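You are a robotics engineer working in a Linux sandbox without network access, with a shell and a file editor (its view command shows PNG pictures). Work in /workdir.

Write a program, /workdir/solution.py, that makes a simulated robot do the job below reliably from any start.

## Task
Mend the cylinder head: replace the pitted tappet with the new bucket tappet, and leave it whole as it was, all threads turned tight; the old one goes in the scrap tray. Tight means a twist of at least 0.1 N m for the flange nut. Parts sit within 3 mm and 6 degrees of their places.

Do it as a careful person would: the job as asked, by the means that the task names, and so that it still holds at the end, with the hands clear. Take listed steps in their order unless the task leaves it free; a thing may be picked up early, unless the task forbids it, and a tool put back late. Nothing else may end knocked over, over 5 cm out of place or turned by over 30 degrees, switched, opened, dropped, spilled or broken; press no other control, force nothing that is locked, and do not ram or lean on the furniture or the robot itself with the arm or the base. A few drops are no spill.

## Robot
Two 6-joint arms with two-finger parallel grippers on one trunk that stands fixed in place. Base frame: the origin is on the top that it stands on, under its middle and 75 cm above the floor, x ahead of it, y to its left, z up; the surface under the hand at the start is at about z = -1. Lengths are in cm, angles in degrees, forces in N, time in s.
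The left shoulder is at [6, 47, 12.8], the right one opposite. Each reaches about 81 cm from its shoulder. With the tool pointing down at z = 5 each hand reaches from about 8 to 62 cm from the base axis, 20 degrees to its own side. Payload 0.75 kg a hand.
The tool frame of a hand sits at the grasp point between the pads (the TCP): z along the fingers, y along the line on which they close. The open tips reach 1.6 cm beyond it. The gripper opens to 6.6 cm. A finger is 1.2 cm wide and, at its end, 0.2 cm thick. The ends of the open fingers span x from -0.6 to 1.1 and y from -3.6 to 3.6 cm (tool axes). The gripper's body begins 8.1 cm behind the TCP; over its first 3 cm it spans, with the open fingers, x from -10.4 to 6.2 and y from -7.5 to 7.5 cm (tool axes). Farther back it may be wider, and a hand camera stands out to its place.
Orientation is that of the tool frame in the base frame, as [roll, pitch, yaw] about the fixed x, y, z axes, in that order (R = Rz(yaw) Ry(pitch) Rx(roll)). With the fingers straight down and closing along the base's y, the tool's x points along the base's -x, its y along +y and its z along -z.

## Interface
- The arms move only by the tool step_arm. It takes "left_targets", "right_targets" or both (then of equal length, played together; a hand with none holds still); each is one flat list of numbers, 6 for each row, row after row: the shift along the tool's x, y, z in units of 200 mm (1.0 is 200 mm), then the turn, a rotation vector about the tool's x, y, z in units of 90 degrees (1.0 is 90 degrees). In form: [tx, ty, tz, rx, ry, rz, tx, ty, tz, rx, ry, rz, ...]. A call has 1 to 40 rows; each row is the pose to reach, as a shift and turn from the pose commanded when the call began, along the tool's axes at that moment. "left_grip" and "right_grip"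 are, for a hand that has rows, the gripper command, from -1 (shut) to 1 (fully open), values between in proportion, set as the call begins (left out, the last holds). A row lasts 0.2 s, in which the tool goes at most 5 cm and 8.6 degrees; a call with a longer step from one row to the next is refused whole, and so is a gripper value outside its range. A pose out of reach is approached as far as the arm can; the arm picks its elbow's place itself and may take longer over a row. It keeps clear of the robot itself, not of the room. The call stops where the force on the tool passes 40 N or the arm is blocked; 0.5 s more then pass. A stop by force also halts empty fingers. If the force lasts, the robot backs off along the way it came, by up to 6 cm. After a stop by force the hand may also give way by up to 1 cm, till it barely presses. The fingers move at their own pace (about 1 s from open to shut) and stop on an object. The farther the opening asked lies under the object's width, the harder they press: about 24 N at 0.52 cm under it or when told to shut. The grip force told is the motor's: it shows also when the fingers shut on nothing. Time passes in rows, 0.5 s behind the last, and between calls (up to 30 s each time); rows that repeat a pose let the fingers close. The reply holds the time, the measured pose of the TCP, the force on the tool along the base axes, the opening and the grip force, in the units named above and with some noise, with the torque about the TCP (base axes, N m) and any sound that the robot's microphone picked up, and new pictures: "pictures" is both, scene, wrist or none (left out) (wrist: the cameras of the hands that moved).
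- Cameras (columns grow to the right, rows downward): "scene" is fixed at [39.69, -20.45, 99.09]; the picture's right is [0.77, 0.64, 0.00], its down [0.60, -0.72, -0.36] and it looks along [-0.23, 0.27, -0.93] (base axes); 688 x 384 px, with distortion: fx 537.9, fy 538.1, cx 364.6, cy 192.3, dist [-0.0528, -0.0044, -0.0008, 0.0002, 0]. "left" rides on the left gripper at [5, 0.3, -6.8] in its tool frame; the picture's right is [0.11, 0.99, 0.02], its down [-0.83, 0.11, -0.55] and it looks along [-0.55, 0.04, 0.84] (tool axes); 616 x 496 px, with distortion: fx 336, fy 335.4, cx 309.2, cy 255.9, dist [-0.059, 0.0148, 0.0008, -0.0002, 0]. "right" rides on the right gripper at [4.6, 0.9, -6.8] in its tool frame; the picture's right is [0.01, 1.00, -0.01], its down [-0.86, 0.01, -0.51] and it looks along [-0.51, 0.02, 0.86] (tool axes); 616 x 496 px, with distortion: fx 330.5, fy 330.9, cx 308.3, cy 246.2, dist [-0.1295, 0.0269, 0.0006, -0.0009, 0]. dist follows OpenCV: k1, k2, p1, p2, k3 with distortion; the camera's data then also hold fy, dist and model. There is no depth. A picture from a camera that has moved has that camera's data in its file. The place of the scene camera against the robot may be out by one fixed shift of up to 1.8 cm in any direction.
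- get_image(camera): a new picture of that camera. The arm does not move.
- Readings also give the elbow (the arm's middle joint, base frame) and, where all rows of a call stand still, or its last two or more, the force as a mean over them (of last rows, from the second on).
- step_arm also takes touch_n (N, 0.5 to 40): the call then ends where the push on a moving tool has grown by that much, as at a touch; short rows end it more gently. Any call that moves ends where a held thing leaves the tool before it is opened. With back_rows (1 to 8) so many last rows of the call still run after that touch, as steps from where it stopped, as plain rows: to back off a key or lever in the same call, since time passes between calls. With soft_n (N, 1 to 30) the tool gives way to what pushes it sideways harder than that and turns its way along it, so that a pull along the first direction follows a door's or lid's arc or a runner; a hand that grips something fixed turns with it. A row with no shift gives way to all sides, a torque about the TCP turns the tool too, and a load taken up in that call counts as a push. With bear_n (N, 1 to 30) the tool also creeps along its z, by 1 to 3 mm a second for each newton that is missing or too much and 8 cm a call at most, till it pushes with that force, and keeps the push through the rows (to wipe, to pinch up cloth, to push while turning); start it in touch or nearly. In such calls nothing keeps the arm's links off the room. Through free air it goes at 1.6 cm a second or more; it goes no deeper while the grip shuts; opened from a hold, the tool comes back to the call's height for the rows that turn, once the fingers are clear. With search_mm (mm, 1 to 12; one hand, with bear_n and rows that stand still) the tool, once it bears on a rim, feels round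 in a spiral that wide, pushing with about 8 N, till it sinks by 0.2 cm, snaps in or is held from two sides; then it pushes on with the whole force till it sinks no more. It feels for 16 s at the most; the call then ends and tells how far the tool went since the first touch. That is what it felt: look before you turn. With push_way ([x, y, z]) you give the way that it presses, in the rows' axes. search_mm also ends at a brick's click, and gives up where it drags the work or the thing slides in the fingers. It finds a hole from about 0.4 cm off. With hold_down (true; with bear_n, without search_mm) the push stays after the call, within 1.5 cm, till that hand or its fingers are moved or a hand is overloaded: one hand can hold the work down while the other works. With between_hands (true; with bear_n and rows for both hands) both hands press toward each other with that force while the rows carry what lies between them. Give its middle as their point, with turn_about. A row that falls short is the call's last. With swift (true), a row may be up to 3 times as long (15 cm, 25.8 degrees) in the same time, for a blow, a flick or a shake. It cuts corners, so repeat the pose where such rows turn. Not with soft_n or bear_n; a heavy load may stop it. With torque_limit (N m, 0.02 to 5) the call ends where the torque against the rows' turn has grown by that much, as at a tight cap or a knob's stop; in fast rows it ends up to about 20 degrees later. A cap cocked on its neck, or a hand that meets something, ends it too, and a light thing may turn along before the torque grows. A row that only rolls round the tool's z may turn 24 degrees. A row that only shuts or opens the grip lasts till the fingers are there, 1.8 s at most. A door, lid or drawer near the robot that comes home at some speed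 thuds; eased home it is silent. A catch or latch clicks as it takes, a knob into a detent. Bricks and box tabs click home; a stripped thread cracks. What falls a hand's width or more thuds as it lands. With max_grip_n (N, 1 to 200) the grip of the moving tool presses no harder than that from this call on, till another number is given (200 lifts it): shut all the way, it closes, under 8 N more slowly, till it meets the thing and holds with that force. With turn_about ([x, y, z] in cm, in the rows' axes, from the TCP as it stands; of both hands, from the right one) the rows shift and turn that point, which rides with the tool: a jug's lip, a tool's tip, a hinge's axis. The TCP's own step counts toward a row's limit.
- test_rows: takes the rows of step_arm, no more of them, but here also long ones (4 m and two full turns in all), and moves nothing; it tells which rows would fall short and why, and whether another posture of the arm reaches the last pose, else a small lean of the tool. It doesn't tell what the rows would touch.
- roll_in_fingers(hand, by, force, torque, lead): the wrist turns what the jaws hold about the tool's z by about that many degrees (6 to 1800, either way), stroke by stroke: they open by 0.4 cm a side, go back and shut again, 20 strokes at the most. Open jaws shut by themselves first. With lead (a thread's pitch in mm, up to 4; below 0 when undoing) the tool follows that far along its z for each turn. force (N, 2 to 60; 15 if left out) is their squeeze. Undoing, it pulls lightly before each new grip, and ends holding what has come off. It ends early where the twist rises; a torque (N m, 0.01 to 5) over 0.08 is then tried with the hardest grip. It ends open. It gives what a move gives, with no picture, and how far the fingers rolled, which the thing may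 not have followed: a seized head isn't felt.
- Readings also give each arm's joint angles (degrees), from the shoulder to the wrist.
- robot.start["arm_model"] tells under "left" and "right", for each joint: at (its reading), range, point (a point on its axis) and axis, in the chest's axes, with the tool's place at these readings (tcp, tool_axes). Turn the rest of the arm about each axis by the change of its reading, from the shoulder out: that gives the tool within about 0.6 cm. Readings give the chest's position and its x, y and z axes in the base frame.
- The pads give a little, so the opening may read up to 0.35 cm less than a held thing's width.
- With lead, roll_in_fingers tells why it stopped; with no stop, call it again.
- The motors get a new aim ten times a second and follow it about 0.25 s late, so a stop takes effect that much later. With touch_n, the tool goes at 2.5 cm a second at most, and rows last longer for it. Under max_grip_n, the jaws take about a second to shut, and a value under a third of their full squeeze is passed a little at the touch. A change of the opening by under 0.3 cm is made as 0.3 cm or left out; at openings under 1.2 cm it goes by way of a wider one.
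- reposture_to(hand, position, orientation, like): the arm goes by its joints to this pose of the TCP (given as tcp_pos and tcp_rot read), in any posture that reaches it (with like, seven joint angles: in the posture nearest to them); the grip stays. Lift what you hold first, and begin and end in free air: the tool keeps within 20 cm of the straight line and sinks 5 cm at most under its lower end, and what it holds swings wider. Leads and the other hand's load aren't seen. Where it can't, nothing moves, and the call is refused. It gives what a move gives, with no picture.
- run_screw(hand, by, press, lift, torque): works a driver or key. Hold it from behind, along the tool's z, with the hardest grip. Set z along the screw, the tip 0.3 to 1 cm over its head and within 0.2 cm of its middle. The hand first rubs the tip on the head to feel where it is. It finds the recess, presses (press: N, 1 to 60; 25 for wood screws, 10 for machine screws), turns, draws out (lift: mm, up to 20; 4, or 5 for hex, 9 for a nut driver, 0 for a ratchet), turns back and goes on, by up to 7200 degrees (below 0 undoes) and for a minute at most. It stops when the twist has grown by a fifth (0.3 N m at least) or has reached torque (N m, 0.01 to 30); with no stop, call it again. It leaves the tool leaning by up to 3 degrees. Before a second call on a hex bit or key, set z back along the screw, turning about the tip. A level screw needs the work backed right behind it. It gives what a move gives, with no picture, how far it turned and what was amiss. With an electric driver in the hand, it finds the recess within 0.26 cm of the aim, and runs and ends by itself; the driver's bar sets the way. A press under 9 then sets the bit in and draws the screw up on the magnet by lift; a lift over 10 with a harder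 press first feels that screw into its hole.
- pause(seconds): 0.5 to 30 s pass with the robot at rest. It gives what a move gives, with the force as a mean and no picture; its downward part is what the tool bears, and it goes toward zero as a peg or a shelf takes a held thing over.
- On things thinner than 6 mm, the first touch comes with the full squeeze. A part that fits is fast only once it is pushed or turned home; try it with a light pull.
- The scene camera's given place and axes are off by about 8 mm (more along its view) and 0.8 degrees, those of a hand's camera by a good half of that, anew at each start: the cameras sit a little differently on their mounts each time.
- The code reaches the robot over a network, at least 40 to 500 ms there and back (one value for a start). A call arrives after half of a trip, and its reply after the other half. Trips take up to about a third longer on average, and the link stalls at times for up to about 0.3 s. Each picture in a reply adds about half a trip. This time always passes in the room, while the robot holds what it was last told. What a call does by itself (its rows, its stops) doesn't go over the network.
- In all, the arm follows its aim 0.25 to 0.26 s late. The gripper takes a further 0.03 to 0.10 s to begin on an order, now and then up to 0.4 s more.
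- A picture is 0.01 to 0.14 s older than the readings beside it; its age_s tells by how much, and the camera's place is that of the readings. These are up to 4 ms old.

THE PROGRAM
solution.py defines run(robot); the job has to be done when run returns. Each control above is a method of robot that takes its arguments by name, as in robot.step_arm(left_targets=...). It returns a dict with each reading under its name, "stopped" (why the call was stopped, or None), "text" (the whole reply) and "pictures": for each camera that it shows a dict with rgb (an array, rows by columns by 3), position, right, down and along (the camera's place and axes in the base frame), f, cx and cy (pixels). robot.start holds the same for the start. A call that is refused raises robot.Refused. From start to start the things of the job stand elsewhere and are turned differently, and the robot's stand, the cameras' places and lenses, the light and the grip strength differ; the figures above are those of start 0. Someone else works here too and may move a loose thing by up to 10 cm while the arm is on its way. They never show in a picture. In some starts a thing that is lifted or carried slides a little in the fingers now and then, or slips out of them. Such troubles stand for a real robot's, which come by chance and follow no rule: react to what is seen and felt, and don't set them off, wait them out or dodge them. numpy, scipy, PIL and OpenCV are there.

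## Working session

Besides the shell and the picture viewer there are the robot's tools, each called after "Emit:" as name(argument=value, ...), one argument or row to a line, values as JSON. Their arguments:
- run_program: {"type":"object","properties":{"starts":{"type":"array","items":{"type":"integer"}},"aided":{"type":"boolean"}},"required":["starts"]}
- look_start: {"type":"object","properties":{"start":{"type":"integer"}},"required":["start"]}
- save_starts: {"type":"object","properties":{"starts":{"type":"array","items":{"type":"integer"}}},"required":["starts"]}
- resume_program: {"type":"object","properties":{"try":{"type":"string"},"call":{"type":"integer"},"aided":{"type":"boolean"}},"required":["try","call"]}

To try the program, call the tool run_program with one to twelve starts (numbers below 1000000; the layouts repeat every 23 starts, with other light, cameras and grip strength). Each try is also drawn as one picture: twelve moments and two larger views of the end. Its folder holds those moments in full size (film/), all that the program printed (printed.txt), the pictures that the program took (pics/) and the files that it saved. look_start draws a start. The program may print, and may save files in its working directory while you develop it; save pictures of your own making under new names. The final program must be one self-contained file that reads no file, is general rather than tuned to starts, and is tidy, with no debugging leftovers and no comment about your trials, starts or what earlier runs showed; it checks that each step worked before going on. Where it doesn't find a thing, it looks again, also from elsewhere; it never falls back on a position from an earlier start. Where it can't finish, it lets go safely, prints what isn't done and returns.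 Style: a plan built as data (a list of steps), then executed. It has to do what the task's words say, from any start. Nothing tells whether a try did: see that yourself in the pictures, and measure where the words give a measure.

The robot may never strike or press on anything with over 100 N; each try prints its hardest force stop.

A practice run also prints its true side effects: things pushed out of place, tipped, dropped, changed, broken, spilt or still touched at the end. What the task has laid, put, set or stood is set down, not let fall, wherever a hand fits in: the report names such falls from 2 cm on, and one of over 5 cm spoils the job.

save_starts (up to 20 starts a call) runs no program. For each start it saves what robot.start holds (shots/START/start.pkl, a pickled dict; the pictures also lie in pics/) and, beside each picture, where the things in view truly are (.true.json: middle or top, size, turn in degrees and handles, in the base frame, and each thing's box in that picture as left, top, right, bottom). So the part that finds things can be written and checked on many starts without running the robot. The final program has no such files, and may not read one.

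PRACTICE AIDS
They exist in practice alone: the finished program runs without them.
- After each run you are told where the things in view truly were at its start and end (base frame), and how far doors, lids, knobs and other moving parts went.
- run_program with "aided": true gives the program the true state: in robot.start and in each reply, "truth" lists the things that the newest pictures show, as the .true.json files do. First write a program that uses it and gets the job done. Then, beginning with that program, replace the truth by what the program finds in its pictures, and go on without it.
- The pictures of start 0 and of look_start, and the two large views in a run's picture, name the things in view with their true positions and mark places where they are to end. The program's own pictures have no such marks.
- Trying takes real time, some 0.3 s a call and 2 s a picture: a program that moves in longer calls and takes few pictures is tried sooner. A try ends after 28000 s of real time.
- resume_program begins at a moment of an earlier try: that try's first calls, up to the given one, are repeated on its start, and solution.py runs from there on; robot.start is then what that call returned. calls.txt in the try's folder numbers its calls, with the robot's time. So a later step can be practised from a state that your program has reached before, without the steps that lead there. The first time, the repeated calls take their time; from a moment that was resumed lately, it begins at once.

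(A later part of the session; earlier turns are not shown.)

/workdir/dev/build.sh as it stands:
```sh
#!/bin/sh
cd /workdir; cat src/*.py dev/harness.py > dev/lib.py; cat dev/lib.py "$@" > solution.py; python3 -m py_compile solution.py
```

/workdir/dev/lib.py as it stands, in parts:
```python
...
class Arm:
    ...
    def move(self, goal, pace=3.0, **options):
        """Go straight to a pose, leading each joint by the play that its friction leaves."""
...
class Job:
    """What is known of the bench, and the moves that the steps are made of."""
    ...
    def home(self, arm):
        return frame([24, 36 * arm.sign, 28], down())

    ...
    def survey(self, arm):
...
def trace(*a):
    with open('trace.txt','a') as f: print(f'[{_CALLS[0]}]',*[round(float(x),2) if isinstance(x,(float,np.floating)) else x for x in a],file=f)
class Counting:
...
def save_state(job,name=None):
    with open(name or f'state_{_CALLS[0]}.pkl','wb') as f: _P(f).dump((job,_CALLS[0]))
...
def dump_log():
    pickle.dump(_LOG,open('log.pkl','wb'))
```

```bash
cd /workdir; d=$(ls -d runs/* | tail -1); grep -v look $d/trace.txt; ls $d
```

```text
[284] hover [0, 0] [ 0.14 -0.31  4.48] open 0.0 F [ 1.1 -1.4  3.8] [([12.7, -3.0, 7.9], 91.0, 0)] stopped in row 2 (left hand): the force on the tool passed its limit at 40 N (the readings are from after the stop); the commanded pose is now the measured one 652.5
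calls.txt
film
film.png
log.pkl
pics
printed.txt
raw.txt
solution.py
trace.txt
```

```bash
cd /workdir && cut -c1-260 runs/016_start0/raw.txt; wc -l runs/016_start0/calls.txt runs/015_start0/calls.txt; paste runs/015_start0/calls.txt runs/016_start0/calls.txt | awk 'NR%25==0'
```

```text
276 step_arm left {} 641.0 [12.75, -3.44, 14.8] [-173.9, 0.3, 93.8] [4.1, -16.8, 16.4] [0.47, 0.0, -0.06] 0.0 18.8 None ['stops so far: 3, the hardest at 55 N']
277 step_arm left {} 643.1 [12.71, -3.08, 14.81] [-174.3, 3.5, 94.4] [0.5, -5.5, 11.7] [-0.22, -0.14, -0.01] 0.0 18.9 None ['stops so far: 3, the hardest at 55 N']
278 step_arm left {'pictures': 'wrist'} 645.6 [12.7, -3.03, 14.75] [-174.6, 3.2, 94.4] [-4.3, 20.4, 29.2] [-0.07, -0.42, -0.04] 0.0 18.7 None ['stops so far: 3, the hardest at 55 N']
279 step_arm left {} 646.8 [12.72, -3.04, 14.79] [-175.1, 3.1, 94.3] [-0.2, -0.2, 3.7] [0.17, -0.19, -0.02] 0.0 18.3 stopped in row 2 (left hand): the force on the tool passed its limit at 54 N (the readings are from after the stop); the commanded pose is now 
280 step_arm left {} 647.9 [12.77, -3.07, 14.8] [-173.9, 3.5, 94.5] [2.0, -8.5, 34.9] [0.64, -0.37, -0.05] 0.0 18.7 None ['stops so far: 4, the hardest at 55 N']
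281 step_arm left {} 648.8 [12.78, -3.08, 14.84] [-174.0, 3.6, 94.4] [-1.1, 6.2, 0.1] [-0.08, -0.21, 0.03] 0.0 18.8 stopped in row 2 (left hand): the force on the tool passed its limit at 42 N (the readings are from after the stop); the commanded pose is now t
282 step_arm left {} 649.9 [12.75, -3.07, 14.77] [-174.5, 3.6, 94.4] [3.9, -12.5, 37.1] [0.7, -0.19, -0.09] 0.0 18.6 None ['stops so far: 5, the hardest at 55 N']
283 step_arm left {} 651.2 [12.77, -3.08, 14.81] [-174.7, 3.6, 94.3] [1.5, -1.4, 3.8] [0.3, 0.01, -0.05] 0.0 18.6 stopped in row 2 (left hand): the force on the tool passed its limit at 40 N (the readings are from after the stop); the commanded pose is now the
284 step_arm left {} 652.5 [12.78, -3.06, 14.82] [-174.6, 4.2, 94.4] [1.1, -1.4, 3.8] [0.33, 0.03, -0.03] 0.0 18.7 stopped in row 2 (left hand): the force on the tool passed its limit at 40 N (the readings are from after the stop); the commanded pose is now th
  284 runs/016_start0/calls.txt
  275 runs/015_start0/calls.txt
  559 total
25 63.7 s step_arm	25 63.7 s step_arm
50 125.0 s step_arm	50 125.0 s step_arm
75 185.1 s step_arm	75 185.1 s step_arm
100 242.9 s step_arm	100 242.9 s step_arm
125 297.9 s step_arm	125 297.9 s step_arm
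150 353.7 s step_arm	150 353.7 s step_arm
175 411.3 s step_arm	175 411.3 s step_arm
200 466.8 s step_arm	200 466.8 s step_arm
225 522.2 s step_arm	225 522.2 s step_arm
250 574.4 s step_arm	250 575.5 s step_arm
275 633.1 s step_arm	275 639.2 s step_arm
```

View /workdir/runs/016_start0/film.png

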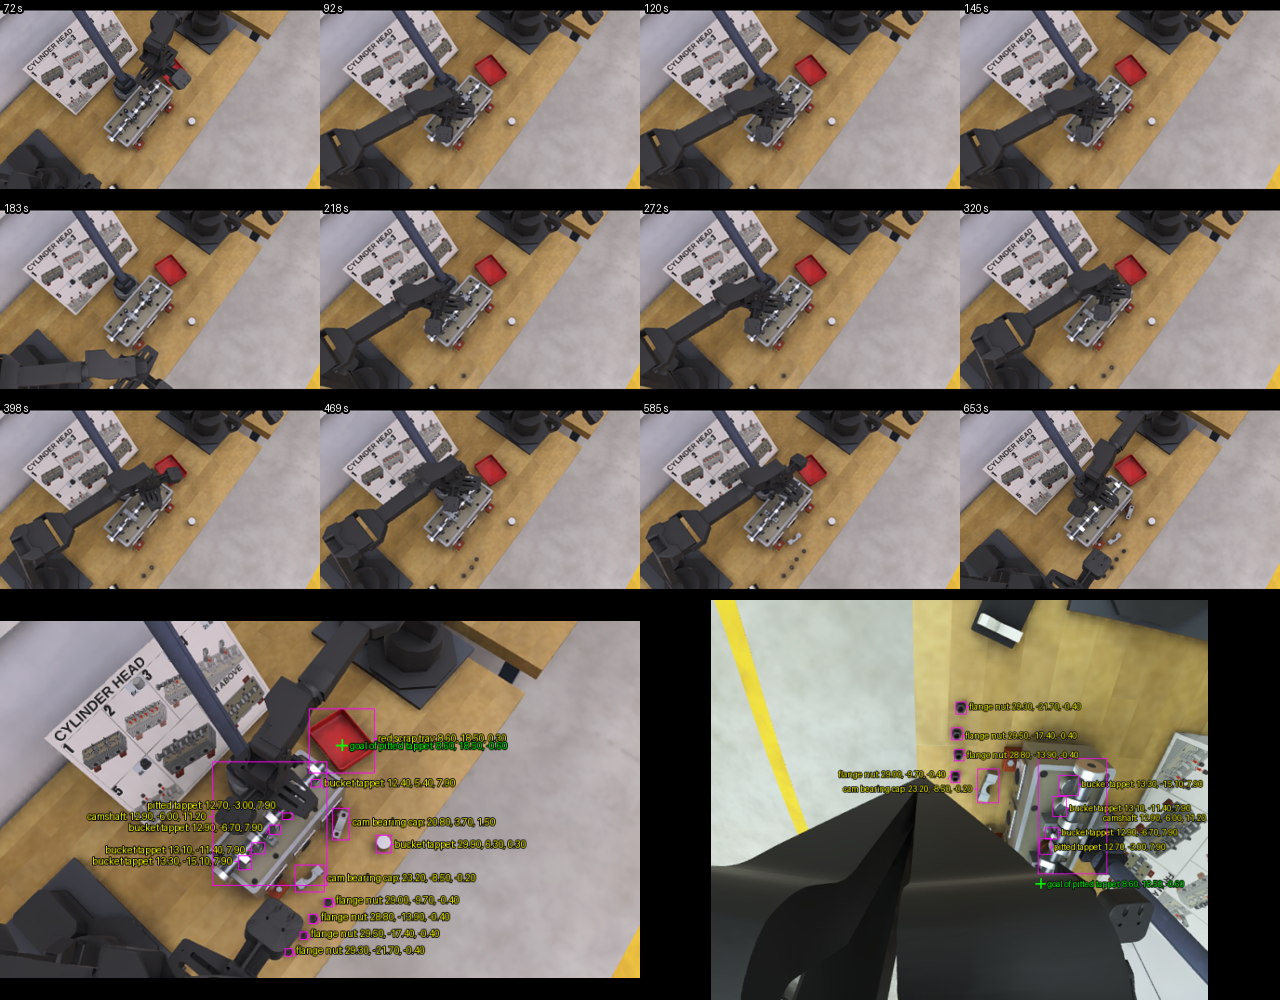

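```bash
cd /workdir && paste runs/015_start0/calls.txt runs/016_start0/calls.txt | awk '{a=$2-p;b=$6-q;p=$2;q=$6; if(NR>232&&NR<276) printf "%d %.1f %.1f | ",$1,a,b}'; ls runs/016_start0/film runs/016_start0/pics; cat runs/016_start0/printed.txt | head; sed -n '205,222p' runs/015_start0/raw.txt | cut -c1-200
```

```text
233 2.1 2.1 | 234 1.7 1.7 | 235 2.3 2.3 | 236 4.3 4.3 | 237 1.5 1.5 | 238 1.2 1.2 | 239 2.3 2.3 | 240 1.6 1.6 | 241 4.0 4.0 | 242 2.4 2.8 | 243 2.1 2.1 | 244 1.9 1.9 | 245 1.1 1.8 | 246 1.7 1.7 | 247 2.4 2.3 | 248 2.3 2.4 | 249 1.7 1.7 | 250 1.2 1.2 | 251 2.3 2.3 | 252 1.1 1.1 | 253 1.6 5.6 | 254 4.1 3.3 | 255 2.3 1.5 | 256 2.1 1.5 | 257 2.1 2.1 | 258 2.0 1.2 | 259 1.7 1.7 | 260 2.4 2.2 | 261 2.7 1.7 | 262 1.6 1.7 | 263 2.6 2.5 | 264 1.3 1.3 | 265 2.2 2.2 | 266 4.0 4.0 | 267 4.5 4.6 | 268 4.6 4.6 | 269 1.8 1.8 | 270 2.0 2.0 | 271 2.4 2.3 | 272 1.0 5.7 | 273 2.0 2.0 | 274 2.0 2.0 | 275 2.3 2.8 | runs/016_start0/film:
00_72s.png
01_92s.png
02_120s.png
03_145s.png
04_183s.png
05_218s.png
06_272s.png
07_320s.png
08_398s.png
09_469s.png
10_585s.png
11_653s.png

runs/016_start0/pics:
325_left.json
325_left.png
328_left.json
328_left.png
Traceback (most recent call last):
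  File "solution.py", line 629, in run
    arm.settle(shifted(g,o+1.7*UP),.05,.2); rep(f'hover {off}',ref,N)
                                            ~~~^^^^^^^^^^^^^^^^^^^^^^
  File "solution.py", line 622, in rep
    if arm.opening<.5: raise Trouble('empty')
234 step_arm right {'pictures': 'wrist'} 540.4 [28.42, -9.43, 3.91] [-179.9, 1.3, -178.8] [-0.8, -0.9, -8.1] [0.39, -0.17, -0.05] 2.55 0.0 None []
235 step_arm right {} 542.7 [28.74, -9.53, 20.1] [179.8, 1.7, -179.7] [0.0, 0.2, -7.8] [0.33, -0.12, 0.03] 2.55 0.1 None []
236 step_arm right {'right_grip': 1.0} 547.0 [12.59, -8.0, 21.1] [-178.0, 0.5, -89.9] [3.6, 14.7, 2.8] [0.3, 0.04, -0.05] 6.56 0.1 None []
237 step_arm right {'pictures': 'wrist'} 548.5 [12.65, -8.09, 15.18] [-178.4, 0.6, -88.8] [-0.5, 2.1, 5.9] [-0.4, -0.06, -0.03] 6.56 0.1 None []
238 step_arm right {} 549.7 [12.6, -8.15, 15.07] [-178.7, 0.6, -89.7] [2.2, 4.5, 5.7] [-0.28, -0.02, 0.04] 6.56 0.1 None []
239 step_arm right {} 552.0 [12.54, -8.11, 12.72] [-178.7, 0.7, -89.0] [1.1, 1.7, 6.3] [-0.38, 0.14, -0.06] 6.56 0.0 None []
240 step_arm right {'right_grip': -1.0, 'pictures': 'wrist'} 553.6 [12.52, -8.11, 12.62] [-178.7, 0.6, -88.8] [0.2, -5.6, 2.2] [0.38, 0.0, -0.03] 5.72 24.1 None []
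241 step_arm right {'pictures': 'wrist'} 557.6 [12.47, -8.27, 16.5] [-178.7, 0.4, -89.0] [0.7, -0.1, -9.7] [0.36, -0.14, 0.0] 5.72 23.6 None []
242 step_arm right {} 560.0 [28.72, -4.13, 16.73] [-179.0, 0.3, -89.0] [-9.5, -17.7, -6.5] [0.29, -0.23, -0.01] 5.72 23.8 None []
243 step_arm right {} 562.1 [28.51, -4.29, 1.7] [-178.8, 0.2, -88.6] [1.6, 2.2, 5.3] [-0.34, 0.23, -0.02] 5.72 24.3 None []
244 step_arm right {'pictures': 'wrist'} 564.0 [28.65, -4.31, 0.92] [-178.9, 0.1, -88.6] [-2.6, -2.4, 5.6] [-0.3, 0.17, -0.1] 5.72 24.1 None []
245 step_arm right {'right_grip': 1.0} 565.1 [28.67, -4.38, 0.69] [-178.9, -0.2, -88.5] [-2.6, -3.3, 4.3] [-0.28, 0.21, -0.08] 6.6 0.0 None []
246 step_arm right {'pictures': 'wrist'} 566.8 [28.63, -4.54, 3.16] [-179.0, -0.6, -88.7] [-1.6, -0.4, -7.7] [0.38, -0.19, -0.03] 6.6 0.1 None []
247 step_arm right {} 569.2 [28.67, -4.42, 20.01] [-178.7, -0.1, -89.5] [-6.9, -12.7, -8.4] [0.37, -0.07, 0.05] 6.6 0.0 None []
248 step_arm right {'right_grip': 1.0} 571.5 [12.06, 0.23, 21.32] [-177.7, 1.0, -89.5] [-1.1, -21.2, -9.4] [0.41, 0.04, 0.02] 6.6 0.1 None []
249 step_arm right {'pictures': 'wrist'} 573.2 [12.0, 0.18, 15.41] [-178.3, 0.6, -89.9] [0.4, 4.4, 6.8] [-0.38, -0.06, 0.04] 6.6 0.1 None []
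250 step_arm right {} 574.4 [12.14, 0.28, 15.05] [-178.7, 1.1, -89.5] [0.6, 7.3, 6.0] [-0.36, -0.03, 0.02] 6.6 0.1 None []
251 step_arm right {} 576.7 [12.25, 0.4, 12.53] [-178.6, 0.8, -89.5] [0.1, 2.0, 6.0] [-0.32, 0.1, 0.05] 6.6 0.0 None []
```

```bash
cd /workdir
cat > dev/exp10.py <<'EOF'
def run(robot):
    robot=Counting(robot); job=Job(robot)
    try:
        for arm in job.arms: arm.move(job.home(arm))
        for arm in job.arms: job.survey(arm)
        h=job.head; trace(h.position,h.yaw,h.size,job.calibration.values)
    finally:
        save_state(job,'state.pkl'); dump_log()
EOF
dev/build.sh dev/exp10.py; df -h /workdir | tail -1
```

```text
/dev/vda        252G  2.4G   79G   3% /
```

Emit:
run_program(
  starts=[1,2,3,4,5,6,7,8,9,10,11,12],
  aided=true,
)

```text
start 1: the program ran to its end; ended at 78 s after 28 calls; force stops 0; side effects: none; picture: runs/017_start1/film.png
truly, at the start (base frame, cm): bucket tappet middle [16.7, 4.3, 9.0], turned -97.0 degrees; bucket tappet middle [16.3, 0.6, 9.0], turned -97.0 degrees; bucket tappet middle [15.3, -7.9, 9.0], turned -97.0 degrees; bucket tappet middle [14.7, -12.7, 9.0], turned -97.0 degrees; bucket tappet middle [16.8, -25.3, 1.2], turned 155.0 degrees; camshaft middle [15.7, -4.5, 12.0], turned -97.0 degrees; cam bearing cap middle [16.0, -1.8, 12.7], turned -97.0 degrees; cam bearing cap middle [15.0, -10.3, 12.7], turned -97.0 degrees; flange nut middle [13.9, -1.5, 14.3], turned 148.0 degrees; flange nut middle [18.1, -2.0, 14.5], turned -166.0 degrees; flange nut middle [12.8, -10.1, 14.3], turned -97.0 degrees; flange nut middle [17.1, -10.6, 14.3], turned -97.0 degrees; scrap tray top [0.7, -25.6, 0.3], turned 59.0 degrees; cylinder head leaflet middle [43.4, -3.5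, 13.2], turned -95.0 degrees; camshaft rest middle [7.3, 28.7, 2.1], turned -97.0 degrees; polish bottle middle [30.6, 81.8, 6.0], turned -97.0 degrees
truly, at the end (base frame, cm): bucket tappet middle [16.7, 4.3, 9.0], turned -97.0 degrees; bucket tappet middle [16.3, 0.6, 9.0], turned -97.0 degrees; bucket tappet middle [15.3, -7.9, 9.0], turned -97.0 degrees; bucket tappet middle [14.7, -12.7, 9.0], turned -97.0 degrees; bucket tappet middle [16.8, -25.3, 1.2], turned 155.0 degrees; camshaft middle [15.7, -4.5, 12.0], turned -97.0 degrees; cam bearing cap middle [16.0, -1.8, 12.7], turned -97.0 degrees; cam bearing cap middle [15.0, -10.3, 12.7], turned -97.0 degrees; flange nut middle [13.9, -1.5, 14.3], turned 148.0 degrees; flange nut middle [18.1, -2.0, 14.5], turned -166.0 degrees; flange nut middle [12.8, -10.1, 14.3], turned -97.0 degrees; flange nut middle [17.1, -10.6, 14.3], turned -97.0 degrees; pitted tappet middle [14.2, -16.4, 9.0], turned -97.0 degrees; scrap tray top [0.7, -25.6, 0.3], turned 59.0 degrees; camshaft rest middle [7.3, 28.7, 2.1], turned -97.0 degrees; red scrap tray middle [0.7, -25.6, 1.1], turned -121.0 degrees

start 2: the program ran to its end; ended at 71 s after 28 calls; force stops 0; side effects: none; picture: runs/017_start2/film.png
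truly, at the start (base frame, cm): bucket tappet middle [1.6, -30.1, 0.6], turned -175.0 degrees; bucket tappet middle [15.2, 3.0, 8.0], turned -83.0 degrees; bucket tappet middle [16.1, -5.1, 8.0], turned -83.0 degrees; bucket tappet middle [16.6, -9.7, 8.0], turned -83.0 degrees; camshaft middle [15.7, -1.9, 10.8], turned -83.0 degrees; cam bearing cap middle [15.4, 0.7, 11.5], turned -83.0 degrees; cam bearing cap middle [16.4, -7.4, 11.5], turned -83.0 degrees; flange nut middle [13.4, 0.5, 13.0], turned -83.0 degrees; flange nut middle [17.4, 0.9, 13.0], turned -83.0 degrees; flange nut middle [14.3, -7.7, 13.0], turned 134.0 degrees; flange nut middle [18.4, -7.2, 13.2], turned -141.0 degrees; pitted tappet middle [14.7, 6.5, 8.0], turned -83.0 degrees; scrap tray top [21.6, -29.4, -0.2], turned 13.0 degrees; red scrap tray middle [21.6, -29.4, 0.6], turned -167.0 degrees
truly, at the end (base frame, cm):

start 3: the program ran to its end; ended at 71 s after 28 calls; force stops 0; side effects: none; picture: runs/017_start3/film.png
truly, at the start (base frame, cm): bucket tappet middle [16.2, 3.9, 8.3], turned -98.0 degrees; bucket tappet middle [15.1, -4.8, 8.3], turned -98.0 degrees; bucket tappet middle [14.6, -8.6, 8.3], turned -98.0 degrees; bucket tappet middle [-8.1, -35.3, 0.3], turned 86.0 degrees; bucket tappet middle [13.4, -17.3, 8.3], turned -98.0 degrees; camshaft middle [15.0, -5.1, 11.4], turned -98.0 degrees; cam bearing cap middle [15.4, -2.4, 12.1], turned -98.0 degrees; cam bearing cap middle [14.3, -11.1, 12.1], turned -98.0 degrees; flange nut middle [13.2, -2.1, 13.7], turned 127.0 degrees; flange nut middle [17.6, -2.7, 13.7], turned -98.0 degrees; flange nut middle [12.1, -10.8, 13.7], turned 79.0 degrees; flange nut middle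 [16.4, -11.4, 13.8], turned -71.0 degrees; pitted tappet middle [13.9, -13.6, 8.3], turned -98.0 degrees; scrap tray top [16.2, -29.4, -0.6], turned -107.0 degrees; red scrap tray middle [16.2, -29.4, 0.2], turned 73.0 degrees; shampoo bottle middle [38.4, 79.9, 5.1], turned -98.0 degrees
truly, at the end (base frame, cm): bucket tappet middle [16.2, 3.9, 8.3], turned -98.0 degrees; bucket tappet middle [15.7, 0.1, 8.3], turned -98.0 degrees; bucket tappet middle [15.1, -4.8, 8.3], turned -98.0 degrees; bucket tappet middle [14.6, -8.6, 8.3], turned -98.0 degrees; bucket tappet middle [-8.1, -35.3, 0.3], turned 86.0 degrees; bucket tappet middle [13.4, -17.3, 8.3], turned -98.0 degrees; camshaft middle [15.0, -5.1, 11.4], turned -98.0 degrees; cam bearing cap middle [15.4, -2.4, 12.1], turned -98.0 degrees; cam bearing cap middle [14.3, -11.1, 12.1], turned -98.0 degrees; flange nut middle [13.2, -2.1, 13.7], turned 127.0 degrees; flange nut middle [17.6, -2.7, 13.7], turned -98.0 degrees; flange nut middle [12.1, -10.8, 13.7], turned 79.0 degrees; flange nut middle [16.4, -11.4, 13.8], turned -71.0 degrees; pitted tappet middle [13.9, -13.6, 8.3], turned -98.0 degrees; scrap tray top [16.2, -29.4, -0.6], turned -107.0 degrees; red scrap tray middle [16.2, -29.4, 0.2], turned 73.0 degrees

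start 4: the program ran to its end; ended at 81 s after 29 calls; force stops 0; side effects: none; picture: runs/017_start4/film.png
truly, at the start (base frame, cm): bucket tappet middle [16.8, 4.0, 9.0], turned -87.0 degrees; bucket tappet middle [17.0, 0.3, 9.0], turned -87.0 degrees; bucket tappet middle [17.3, -4.5, 9.0], turned -87.0 degrees; bucket tappet middle [2.1, -27.5, 1.2], turned 150.0 degrees; bucket tappet middle [17.9, -13.1, 9.0], turned -87.0 degrees; bucket tappet middle [18.1, -16.8, 9.0], turned -87.0 degrees; camshaft middle [17.4, -4.8, 11.9], turned -87.0 degrees; cam bearing cap middle [17.2, -2.1, 12.7], turned -87.0 degrees; cam bearing cap middle [17.7, -10.7, 12.7], turned -87.0 degrees; flange nut middle [15.0, -2.2, 14.4], turned 92.0 degrees; flange nut middle [19.3, -2.0, 14.3], turned -143.0 degrees; flange nut middle [15.6, -10.8, 14.4], turned 113.0 degrees; flange nut middle [19.8, -10.5, 14.4], turned -109.0 degrees; pitted tappet middle [17.6, -8.2, 9.0], turned -87.0 degrees; scrap tray top [21.2, -31.4, 0.3], turned 29.0 degrees; red scrap tray middle [21.2, -31.4, 1.2], turned -151.0 degrees
truly, at the end (base frame, cm): bucket tappet middle [16.8, 4.0, 9.0], turned -87.0 degrees; bucket tappet middle [17.0, 0.3, 9.0], turned -87.0 degrees; bucket tappet middle [17.3, -4.5, 9.0], turned -87.0 degrees; bucket tappet middle [2.1, -27.5, 1.2], turned 150.0 degrees; bucket tappet middle [17.9, -13.1, 9.0], turned -87.0 degrees; bucket tappet middle [18.1, -16.8, 9.0], turned -87.0 degrees; camshaft middle [17.4, -4.8, 11.9], turned -87.0 degrees; cam bearing cap middle [17.2, -2.1, 12.7], turned -87.0 degrees; cam bearing cap middle [17.7, -10.7, 12.7], turned -87.0 degrees; flange nut middle [15.0, -2.2, 14.4], turned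 92.0 degrees; flange nut middle [19.3, -2.0, 14.3], turned -143.0 degrees; flange nut middle [15.6, -10.8, 14.4], turned 113.0 degrees; flange nut middle [19.8, -10.5, 14.4], turned -109.0 degrees; pitted tappet middle [17.6, -8.2, 9.0], turned -87.0 degrees; scrap tray top [21.2, -31.4, 0.3], turned 29.0 degrees; red scrap tray middle [21.2, -31.4, 1.2], turned -151.0 degrees

start 5: the program ran to its end; ended at 85 s after 30 calls; force stops 0; side effects: none; picture: runs/017_start5/film.png
truly, at the start (base frame, cm): bucket tappet middle [14.9, 6.4, 8.6], turned -87.0 degrees; bucket tappet middle [15.1, 2.7, 8.6], turned -87.0 degrees; bucket tappet middle [15.4, -2.2, 8.6], turned -87.0 degrees; bucket tappet middle [15.6, -5.9, 8.6], turned -87.0 degrees; bucket tappet middle [16.1, -14.4, 8.6], turned -87.0 degrees; camshaft middle [15.4, -2.5, 11.5], turned -87.0 degrees; cam bearing cap middle [15.3, 0.3, 12.2], turned -87.0 degrees; cam bearing cap middle [15.8, -8.3, 12.2], turned -87.0 degrees; flange nut middle [13.1, 0.1, 13.8], turned -126.0 degrees; flange nut middle [17.4, 0.4, 13.7], turned -87.0 degrees; flange nut middle [13.6, -8.4, 13.8], turned 18.0 degrees; flange nut middle [17.9, -8.2, 13.9], turned 76.0 degrees; pitted tappet middle [15.9, -10.7, 8.6], turned -87.0 degrees; scrap tray top [17.6, -30.4, -0.1], turned 90.0 degrees; red scrap tray middle [17.6, -30.4, 0.7], turned -90.0 degrees; cylinder head leaflet middle [41.0, -4.2, 11.9], turned -83.0 degrees
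truly, at the end (base frame, cm): bucket tappet middle [14.9, 6.4, 8.6], turned -87.0 degrees; bucket tappet middle [15.1, 2.7, 8.6], turned -87.0 degrees; bucket tappet middle [15.6, -5.9, 8.6], turned -87.0 degrees; bucket tappet middle [16.1, -14.4, 8.6], turned -87.0 degrees; camshaft middle [15.4, -2.5, 11.5], turned -87.0 degrees; cam bearing cap middle [15.3, 0.3, 12.2], turned -87.0 degrees; cam bearing cap middle [15.8, -8.3, 12.2], turned -87.0 degrees; flange nut middle [13.1, 0.1, 13.8], turned -126.0 degrees; flange nut middle [17.4, 0.4, 13.7], turned -87.0 degrees; flange nut middle [13.6, -8.4, 13.8], turned 18.0 degrees; flange nut middle [17.9, -8.2, 13.9], turned 76.0 degrees; scrap tray top [17.6, -30.4, -0.1], turned 90.0 degrees; red scrap tray middle [17.6, -30.4, 0.7], turned -90.0 degrees; cylinder head leaflet middle [41.0, -4.2, 11.9], turned -83.0 degrees

start 6: the program ran to its end; ended at 78 s after 29 calls; force stops 0; side effects: none; picture: runs/017_start6/film.png
truly, at the start (base frame, cm): 
truly, at the end (base frame, cm):

start 7: the program ran to its end; ended at 78 s after 28 calls; force stops 0; side effects: none; picture: runs/017_start7/film.png
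truly, at the start (base frame, cm): bucket tappet middle [15.2, -11.5, 8.2], turned 98.0 degrees; bucket tappet middle [14.1, -3.4, 8.2], turned 98.0 degrees; bucket tappet middle [13.6, 0.1, 8.2], turned 98.0 degrees; bucket tappet middle [27.9, -1.0, 0.8], turned -153.0 degrees; camshaft middle [14.0, -3.1, 11.0], turned 98.0 degrees; cam bearing cap middle [14.4, -5.7, 11.7], turned 98.0 degrees; cam bearing cap middle [13.3, 2.4, 11.7], turned 98.0 degrees; flange nut middle [16.4, -5.4, 13.3], turned -180.0 degrees; flange nut middle [12.4, -6.0, 13.2], turned 98.0 degrees; flange nut middle [15.3, 2.7, 13.2], turned 98.0 degrees; flange nut middle [11.2, 2.2, 13.3], turned 16.0 degrees; pitted tappet middle [12.9, 4.8, 8.2], turned 98.0 degrees; camshaft rest middle [34.1, -34.0, 1.6], turned 99.0 degrees
truly, at the end (base frame, cm): bucket tappet middle [15.2, -11.5, 8.2], turned 98.0 degrees; bucket tappet middle [14.7, -8.0, 8.2], turned 98.0 degrees; bucket tappet middle [14.1, -3.4, 8.2], turned 98.0 degrees; bucket tappet middle [13.6, 0.1, 8.2], turned 98.0 degrees; bucket tappet middle [27.9, -1.0, 0.8], turned -153.0 degrees; bucket tappet middle [12.4, 8.3, 8.2], turned 98.0 degrees; camshaft middle [14.0, -3.1, 11.0], turned 98.0 degrees; cam bearing cap middle [14.4, -5.7, 11.7], turned 98.0 degrees; cam bearing cap middle [13.3, 2.4, 11.7], turned 98.0 degrees; flange nut middle [16.4, -5.4, 13.3], turned -180.0 degrees; flange nut middle [12.4, -6.0, 13.2], turned 98.0 degrees; flange nut middle [15.3, 2.7, 13.2], turned 98.0 degrees; flange nut middle [11.2, 2.2, 13.3], turned 16.0 degrees; pitted tappet middle [12.9, 4.8, 8.2], turned 98.0 degrees; scrap tray top [8.5, 24.7, -0.1], turned 86.0 degrees; camshaft rest middle [34.1, -34.0, 1.6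], turned 99.0 degrees

start 8: the program ran to its end; ended at 73 s after 29 calls; force stops 0; side effects: none; picture: runs/017_start8/film.png
truly, at the start (base frame, cm): bucket tappet middle [15.5, -10.5, 9.0], turned 85.0 degrees; bucket tappet middle [15.9, -5.5, 9.0], turned 85.0 degrees; bucket tappet middle [16.2, -1.7, 9.0], turned 85.0 degrees; bucket tappet middle [24.2, -2.1, 1.1], turned 38.0 degrees; bucket tappet middle [16.9, 7.0, 9.0], turned 85.0 degrees; camshaft middle [15.9, -5.2, 12.0], turned 85.0 degrees; cam bearing cap middle [15.7, -8.0, 12.8], turned 85.0 degrees; cam bearing cap middle [16.4, 0.7, 12.8], turned 85.0 degrees; flange nut middle [17.9, -8.2, 14.3], turned 85.0 degrees; flange nut middle [13.5, -7.8, 14.3], turned 85.0 degrees; flange nut middle [18.6, 0.6, 14.5], turned -55.0 degrees; flange nut middle [14.2, 0.9, 14.4], turned -37.0 degrees; pitted tappet middle [16.6, 3.2, 9.0], turned 85.0 degrees; scrap tray top [28.7, 19.0, 0.2], turned 22.0 degrees; red scrap tray middle [28.7, 19.0, 1.0], turned -158.0 degrees; camshaft rest middle [29.8, -29.0, 1.8], turned 98.0 degrees
truly, at the end (base frame, cm): bucket tappet middle [15.2, -14.2, 9.0], turned 85.0 degrees; bucket tappet middle [15.9, -5.5, 9.0], turned 85.0 degrees; bucket tappet middle [16.2, -1.7, 9.0], turned 85.0 degrees; bucket tappet middle [24.2, -2.1, 1.1], turned 38.0 degrees; bucket tappet middle [16.9, 7.0, 9.0], turned 85.0 degrees; camshaft middle [15.9, -5.2, 12.0], turned 85.0 degrees; cam bearing cap middle [15.7, -8.0, 12.8], turned 85.0 degrees; cam bearing cap middle [16.4, 0.7, 12.8], turned 85.0 degrees; flange nut middle [17.9, -8.2, 14.3], turned 85.0 degrees; flange nut middle [13.5, -7.8, 14.3], turned 85.0 degrees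; flange nut middle [18.6, 0.6, 14.5], turned -55.0 degrees; flange nut middle [14.2, 0.9, 14.4], turned -37.0 degrees; pitted tappet middle [16.6, 3.2, 9.0], turned 85.0 degrees; scrap tray top [28.7, 19.0, 0.2], turned 22.0 degrees; camshaft rest middle [29.8, -29.0, 1.8], turned 98.0 degrees; red scrap tray middle [28.7, 19.0, 1.0], turned -158.0 degrees

start 9: the program ran to its end; ended at 71 s after 28 calls; force stops 0; side effects: none; picture: runs/017_start9/film.png
truly, at the start (base frame, cm): bucket tappet middle [14.1, 5.8, 8.5], turned -84.0 degrees; bucket tappet middle [14.4, 2.2, 8.5], turned -84.0 degrees; bucket tappet middle [6.4, -29.6, 0.9], turned 144.0 degrees; bucket tappet middle [15.3, -6.2, 8.5], turned -84.0 degrees; bucket tappet middle [15.8, -11.0, 8.5], turned -84.0 degrees; camshaft middle [15.0, -2.9, 11.4], turned -84.0 degrees; cam bearing cap middle [14.7, -0.2, 12.2], turned -84.0 degrees; cam bearing cap middle [15.6, -8.6, 12.2], turned -84.0 degrees; flange nut middle [12.6, -0.4, 13.9], turned -144.0 degrees; flange nut middle [16.8, 0.0, 13.9], turned -126.0 degrees; flange nut middle [13.5, -8.8, 13.9], turned -80.0 degrees; flange nut middle [17.7, -8.4, 13.8], turned 100.0 degrees; scrap tray top [21.2, -29.4, 0.0], turned -148.0 degrees; red scrap tray middle [21.2, -29.4, 0.8], turned 32.0 degrees; cylinder head leaflet middle [42.9, 3.4, 13.9], turned -76.0 degrees
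truly, at the end (base frame, cm): bucket tappet middle [14.1, 5.8, 8.5], turned -84.0 degrees; bucket tappet middle [14.4, 2.2, 8.5], turned -84.0 degrees; bucket tappet middle [6.4, -29.6, 0.9], turned 144.0 degrees; bucket tappet middle [15.3, -6.2, 8.5], turned -84.0 degrees; bucket tappet middle [15.8, -11.0, 8.5], turned -84.0 degrees; camshaft middle [15.0, -2.9, 11.4], turned -84.0 degrees; cam bearing cap middle [14.7, -0.2, 12.2], turned -84.0 degrees; cam bearing cap middle [15.6, -8.6, 12.2], turned -84.0 degrees; flange nut middle [12.6, -0.4, 13.9], turned -144.0 degrees; flange nut middle [16.8, 0.0, 13.9], turned -126.0 degrees; flange nut middle [13.5, -8.8, 13.9], turned -80.0 degrees; flange nut middle [17.7, -8.4, 13.8], turned 100.0 degrees; scrap tray top [21.2, -29.4, 0.0], turned -148.0 degrees; red scrap tray middle [21.2, -29.4, 0.8], turned 32.0 degrees; camshaft rest middle [-2.4, 26.1, 1.7], turned -76.0 degrees; cylinder head leaflet middle [42.9, 3.4, 13.9], turned -76.0 degrees

start 10: the program ran to its end; ended at 72 s after 28 calls; force stops 0; side effects: none; picture: runs/017_start10/film.png
truly, at the start (base frame, cm): bucket tappet middle [5.8, -20.1, 0.8], turned 156.0 degrees; bucket tappet middle [14.5, 0.2, 8.5], turned -87.0 degrees; bucket tappet middle [14.9, -8.3, 8.5], turned -87.0 degrees; bucket tappet middle [15.2, -13.1, 8.5], turned -87.0 degrees; camshaft middle [14.7, -5.0, 11.4], turned -87.0 degrees; cam bearing cap middle [14.6, -2.3, 12.2], turned -87.0 degrees; cam bearing cap middle [15.0, -10.7, 12.2], turned -87.0 degrees; flange nut middle [12.5, -2.4, 13.7], turned -87.0 degrees; flange nut middle [16.7, -2.1, 13.7], turned 15.0 degrees; flange nut middle [12.9, -10.8, 13.9], turned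 -125.0 degrees; flange nut middle [17.2, -10.6, 13.9], turned -130.0 degrees; pitted tappet middle [14.3, 3.8, 8.5], turned -87.0 degrees; scrap tray top [17.6, -28.3, -0.1], turned 39.0 degrees; cylinder head leaflet middle [44.1, -13.9, 13.5], turned -95.0 degrees; red scrap tray middle [17.6, -28.3, 0.7], turned -141.0 degrees
truly, at the end (base frame, cm):

start 11: the program ran to its end; ended at 73 s after 29 calls; force stops 0; side effects: none; picture: runs/017_start11/film.png
truly, at the start (base frame, cm): bucket tappet middle [14.5, -13.7, 8.2], turned 86.0 degrees; bucket tappet middle [14.7, -10.2, 8.2], turned 86.0 degrees; bucket tappet middle [15.1, -5.6, 8.2], turned 86.0 degrees; bucket tappet middle [26.8, 17.8, 0.8], turned -37.0 degrees; bucket tappet middle [15.7, 2.5, 8.2], turned 86.0 degrees; bucket tappet middle [16.0, 6.0, 8.2], turned 86.0 degrees; camshaft middle [15.1, -5.3, 11.0], turned 86.0 degrees; cam bearing cap middle [14.9, -7.9, 11.7], turned 86.0 degrees; cam bearing cap middle [15.6, 0.2, 11.7], turned 86.0 degrees; flange nut middle [17.0, -8.1, 13.3], turned 80.0 degrees; flange nut middle [12.9, -7.8, 13.2], turned -69.0 degrees; flange nut middle [17.6, 0.1, 13.4], turned 150.0 degrees; flange nut middle [13.5, 0.4, 13.4], turned 126.0 degrees; pitted tappet middle [15.4, -2.1, 8.2], turned 86.0 degrees; scrap tray top [12.6, 27.7, 0.0], turned -90.0 degrees; red scrap tray middle [12.6, 27.7, 0.9], turned 90.0 degrees
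truly, at the end (base frame, cm):

start 12: the program ran to its end; ended at 80 s after 28 calls; force stops 0; side effects: none; picture: runs/017_start12/film.png
truly, at the start (base frame, cm): bucket tappet middle [15.6, -11.0, 9.0], turned 102.0 degrees; bucket tappet middle [14.8, -7.3, 9.0], turned 102.0 degrees; bucket tappet middle [13.0, 1.2, 9.0], turned 102.0 degrees; bucket tappet middle [24.2, 0.3, 1.0], turned 62.0 degrees; bucket tappet middle [11.1, 9.8, 9.0], turned 102.0 degrees; camshaft middle [13.7, -2.2, 12.0], turned 102.0 degrees; cam bearing cap middle [14.3, -4.9, 12.8], turned 102.0 degrees; cam bearing cap middle [12.5, 3.7, 12.8], turned 102.0 degrees; flange nut middle [16.4, -4.4, 14.4], turned -3.0 degrees; flange nut middle [12.2, -5.3, 14.3], turned -133.0 degrees; flange nut middle [14.6, 4.1, 14.4], turned -14.0 degrees; flange nut middle [10.3, 3.2, 14.3], turned 102.0 degrees; pitted tappet middle [11.9, 6.1, 9.0], turned 102.0 degrees; scrap tray top [6.2, 27.1, 0.1], turned -98.0 degrees; camshaft rest middle [33.2, -30.7, 1.7], turned 68.0 degrees; red scrap tray middle [6.2, 27.1, 1.0], turned 82.0 degrees
truly, at the end (base frame, cm): bucket tappet middle [15.6, -11.0, 9.0], turned 102.0 degrees; bucket tappet middle [14.8, -7.3, 9.0], turned 102.0 degrees; bucket tappet middle [13.8, -2.5, 9.0], turned 102.0 degrees; bucket tappet middle [13.0, 1.2, 9.0], turned 102.0 degrees; bucket tappet middle [24.2, 0.3, 1.0], turned 62.0 degrees; bucket tappet middle [11.1, 9.8, 9.0], turned 102.0 degrees; camshaft middle [13.7, -2.2, 12.0], turned 102.0 degrees; cam bearing cap middle [14.3, -4.9, 12.8], turned 102.0 degrees; cam bearing cap middle [12.5, 3.7, 12.8], turned 102.0 degrees; flange nut middle [16.4, -4.4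, 14.4], turned -3.0 degrees; flange nut middle [12.2, -5.3, 14.3], turned -133.0 degrees; flange nut middle [14.6, 4.1, 14.4], turned -14.0 degrees; flange nut middle [10.3, 3.2, 14.3], turned 102.0 degrees; pitted tappet middle [11.9, 6.1, 9.0], turned 102.0 degrees; scrap tray top [6.2, 27.1, 0.1], turned -98.0 degrees; camshaft rest middle [33.2, -30.7, 1.7], turned 68.0 degrees
```

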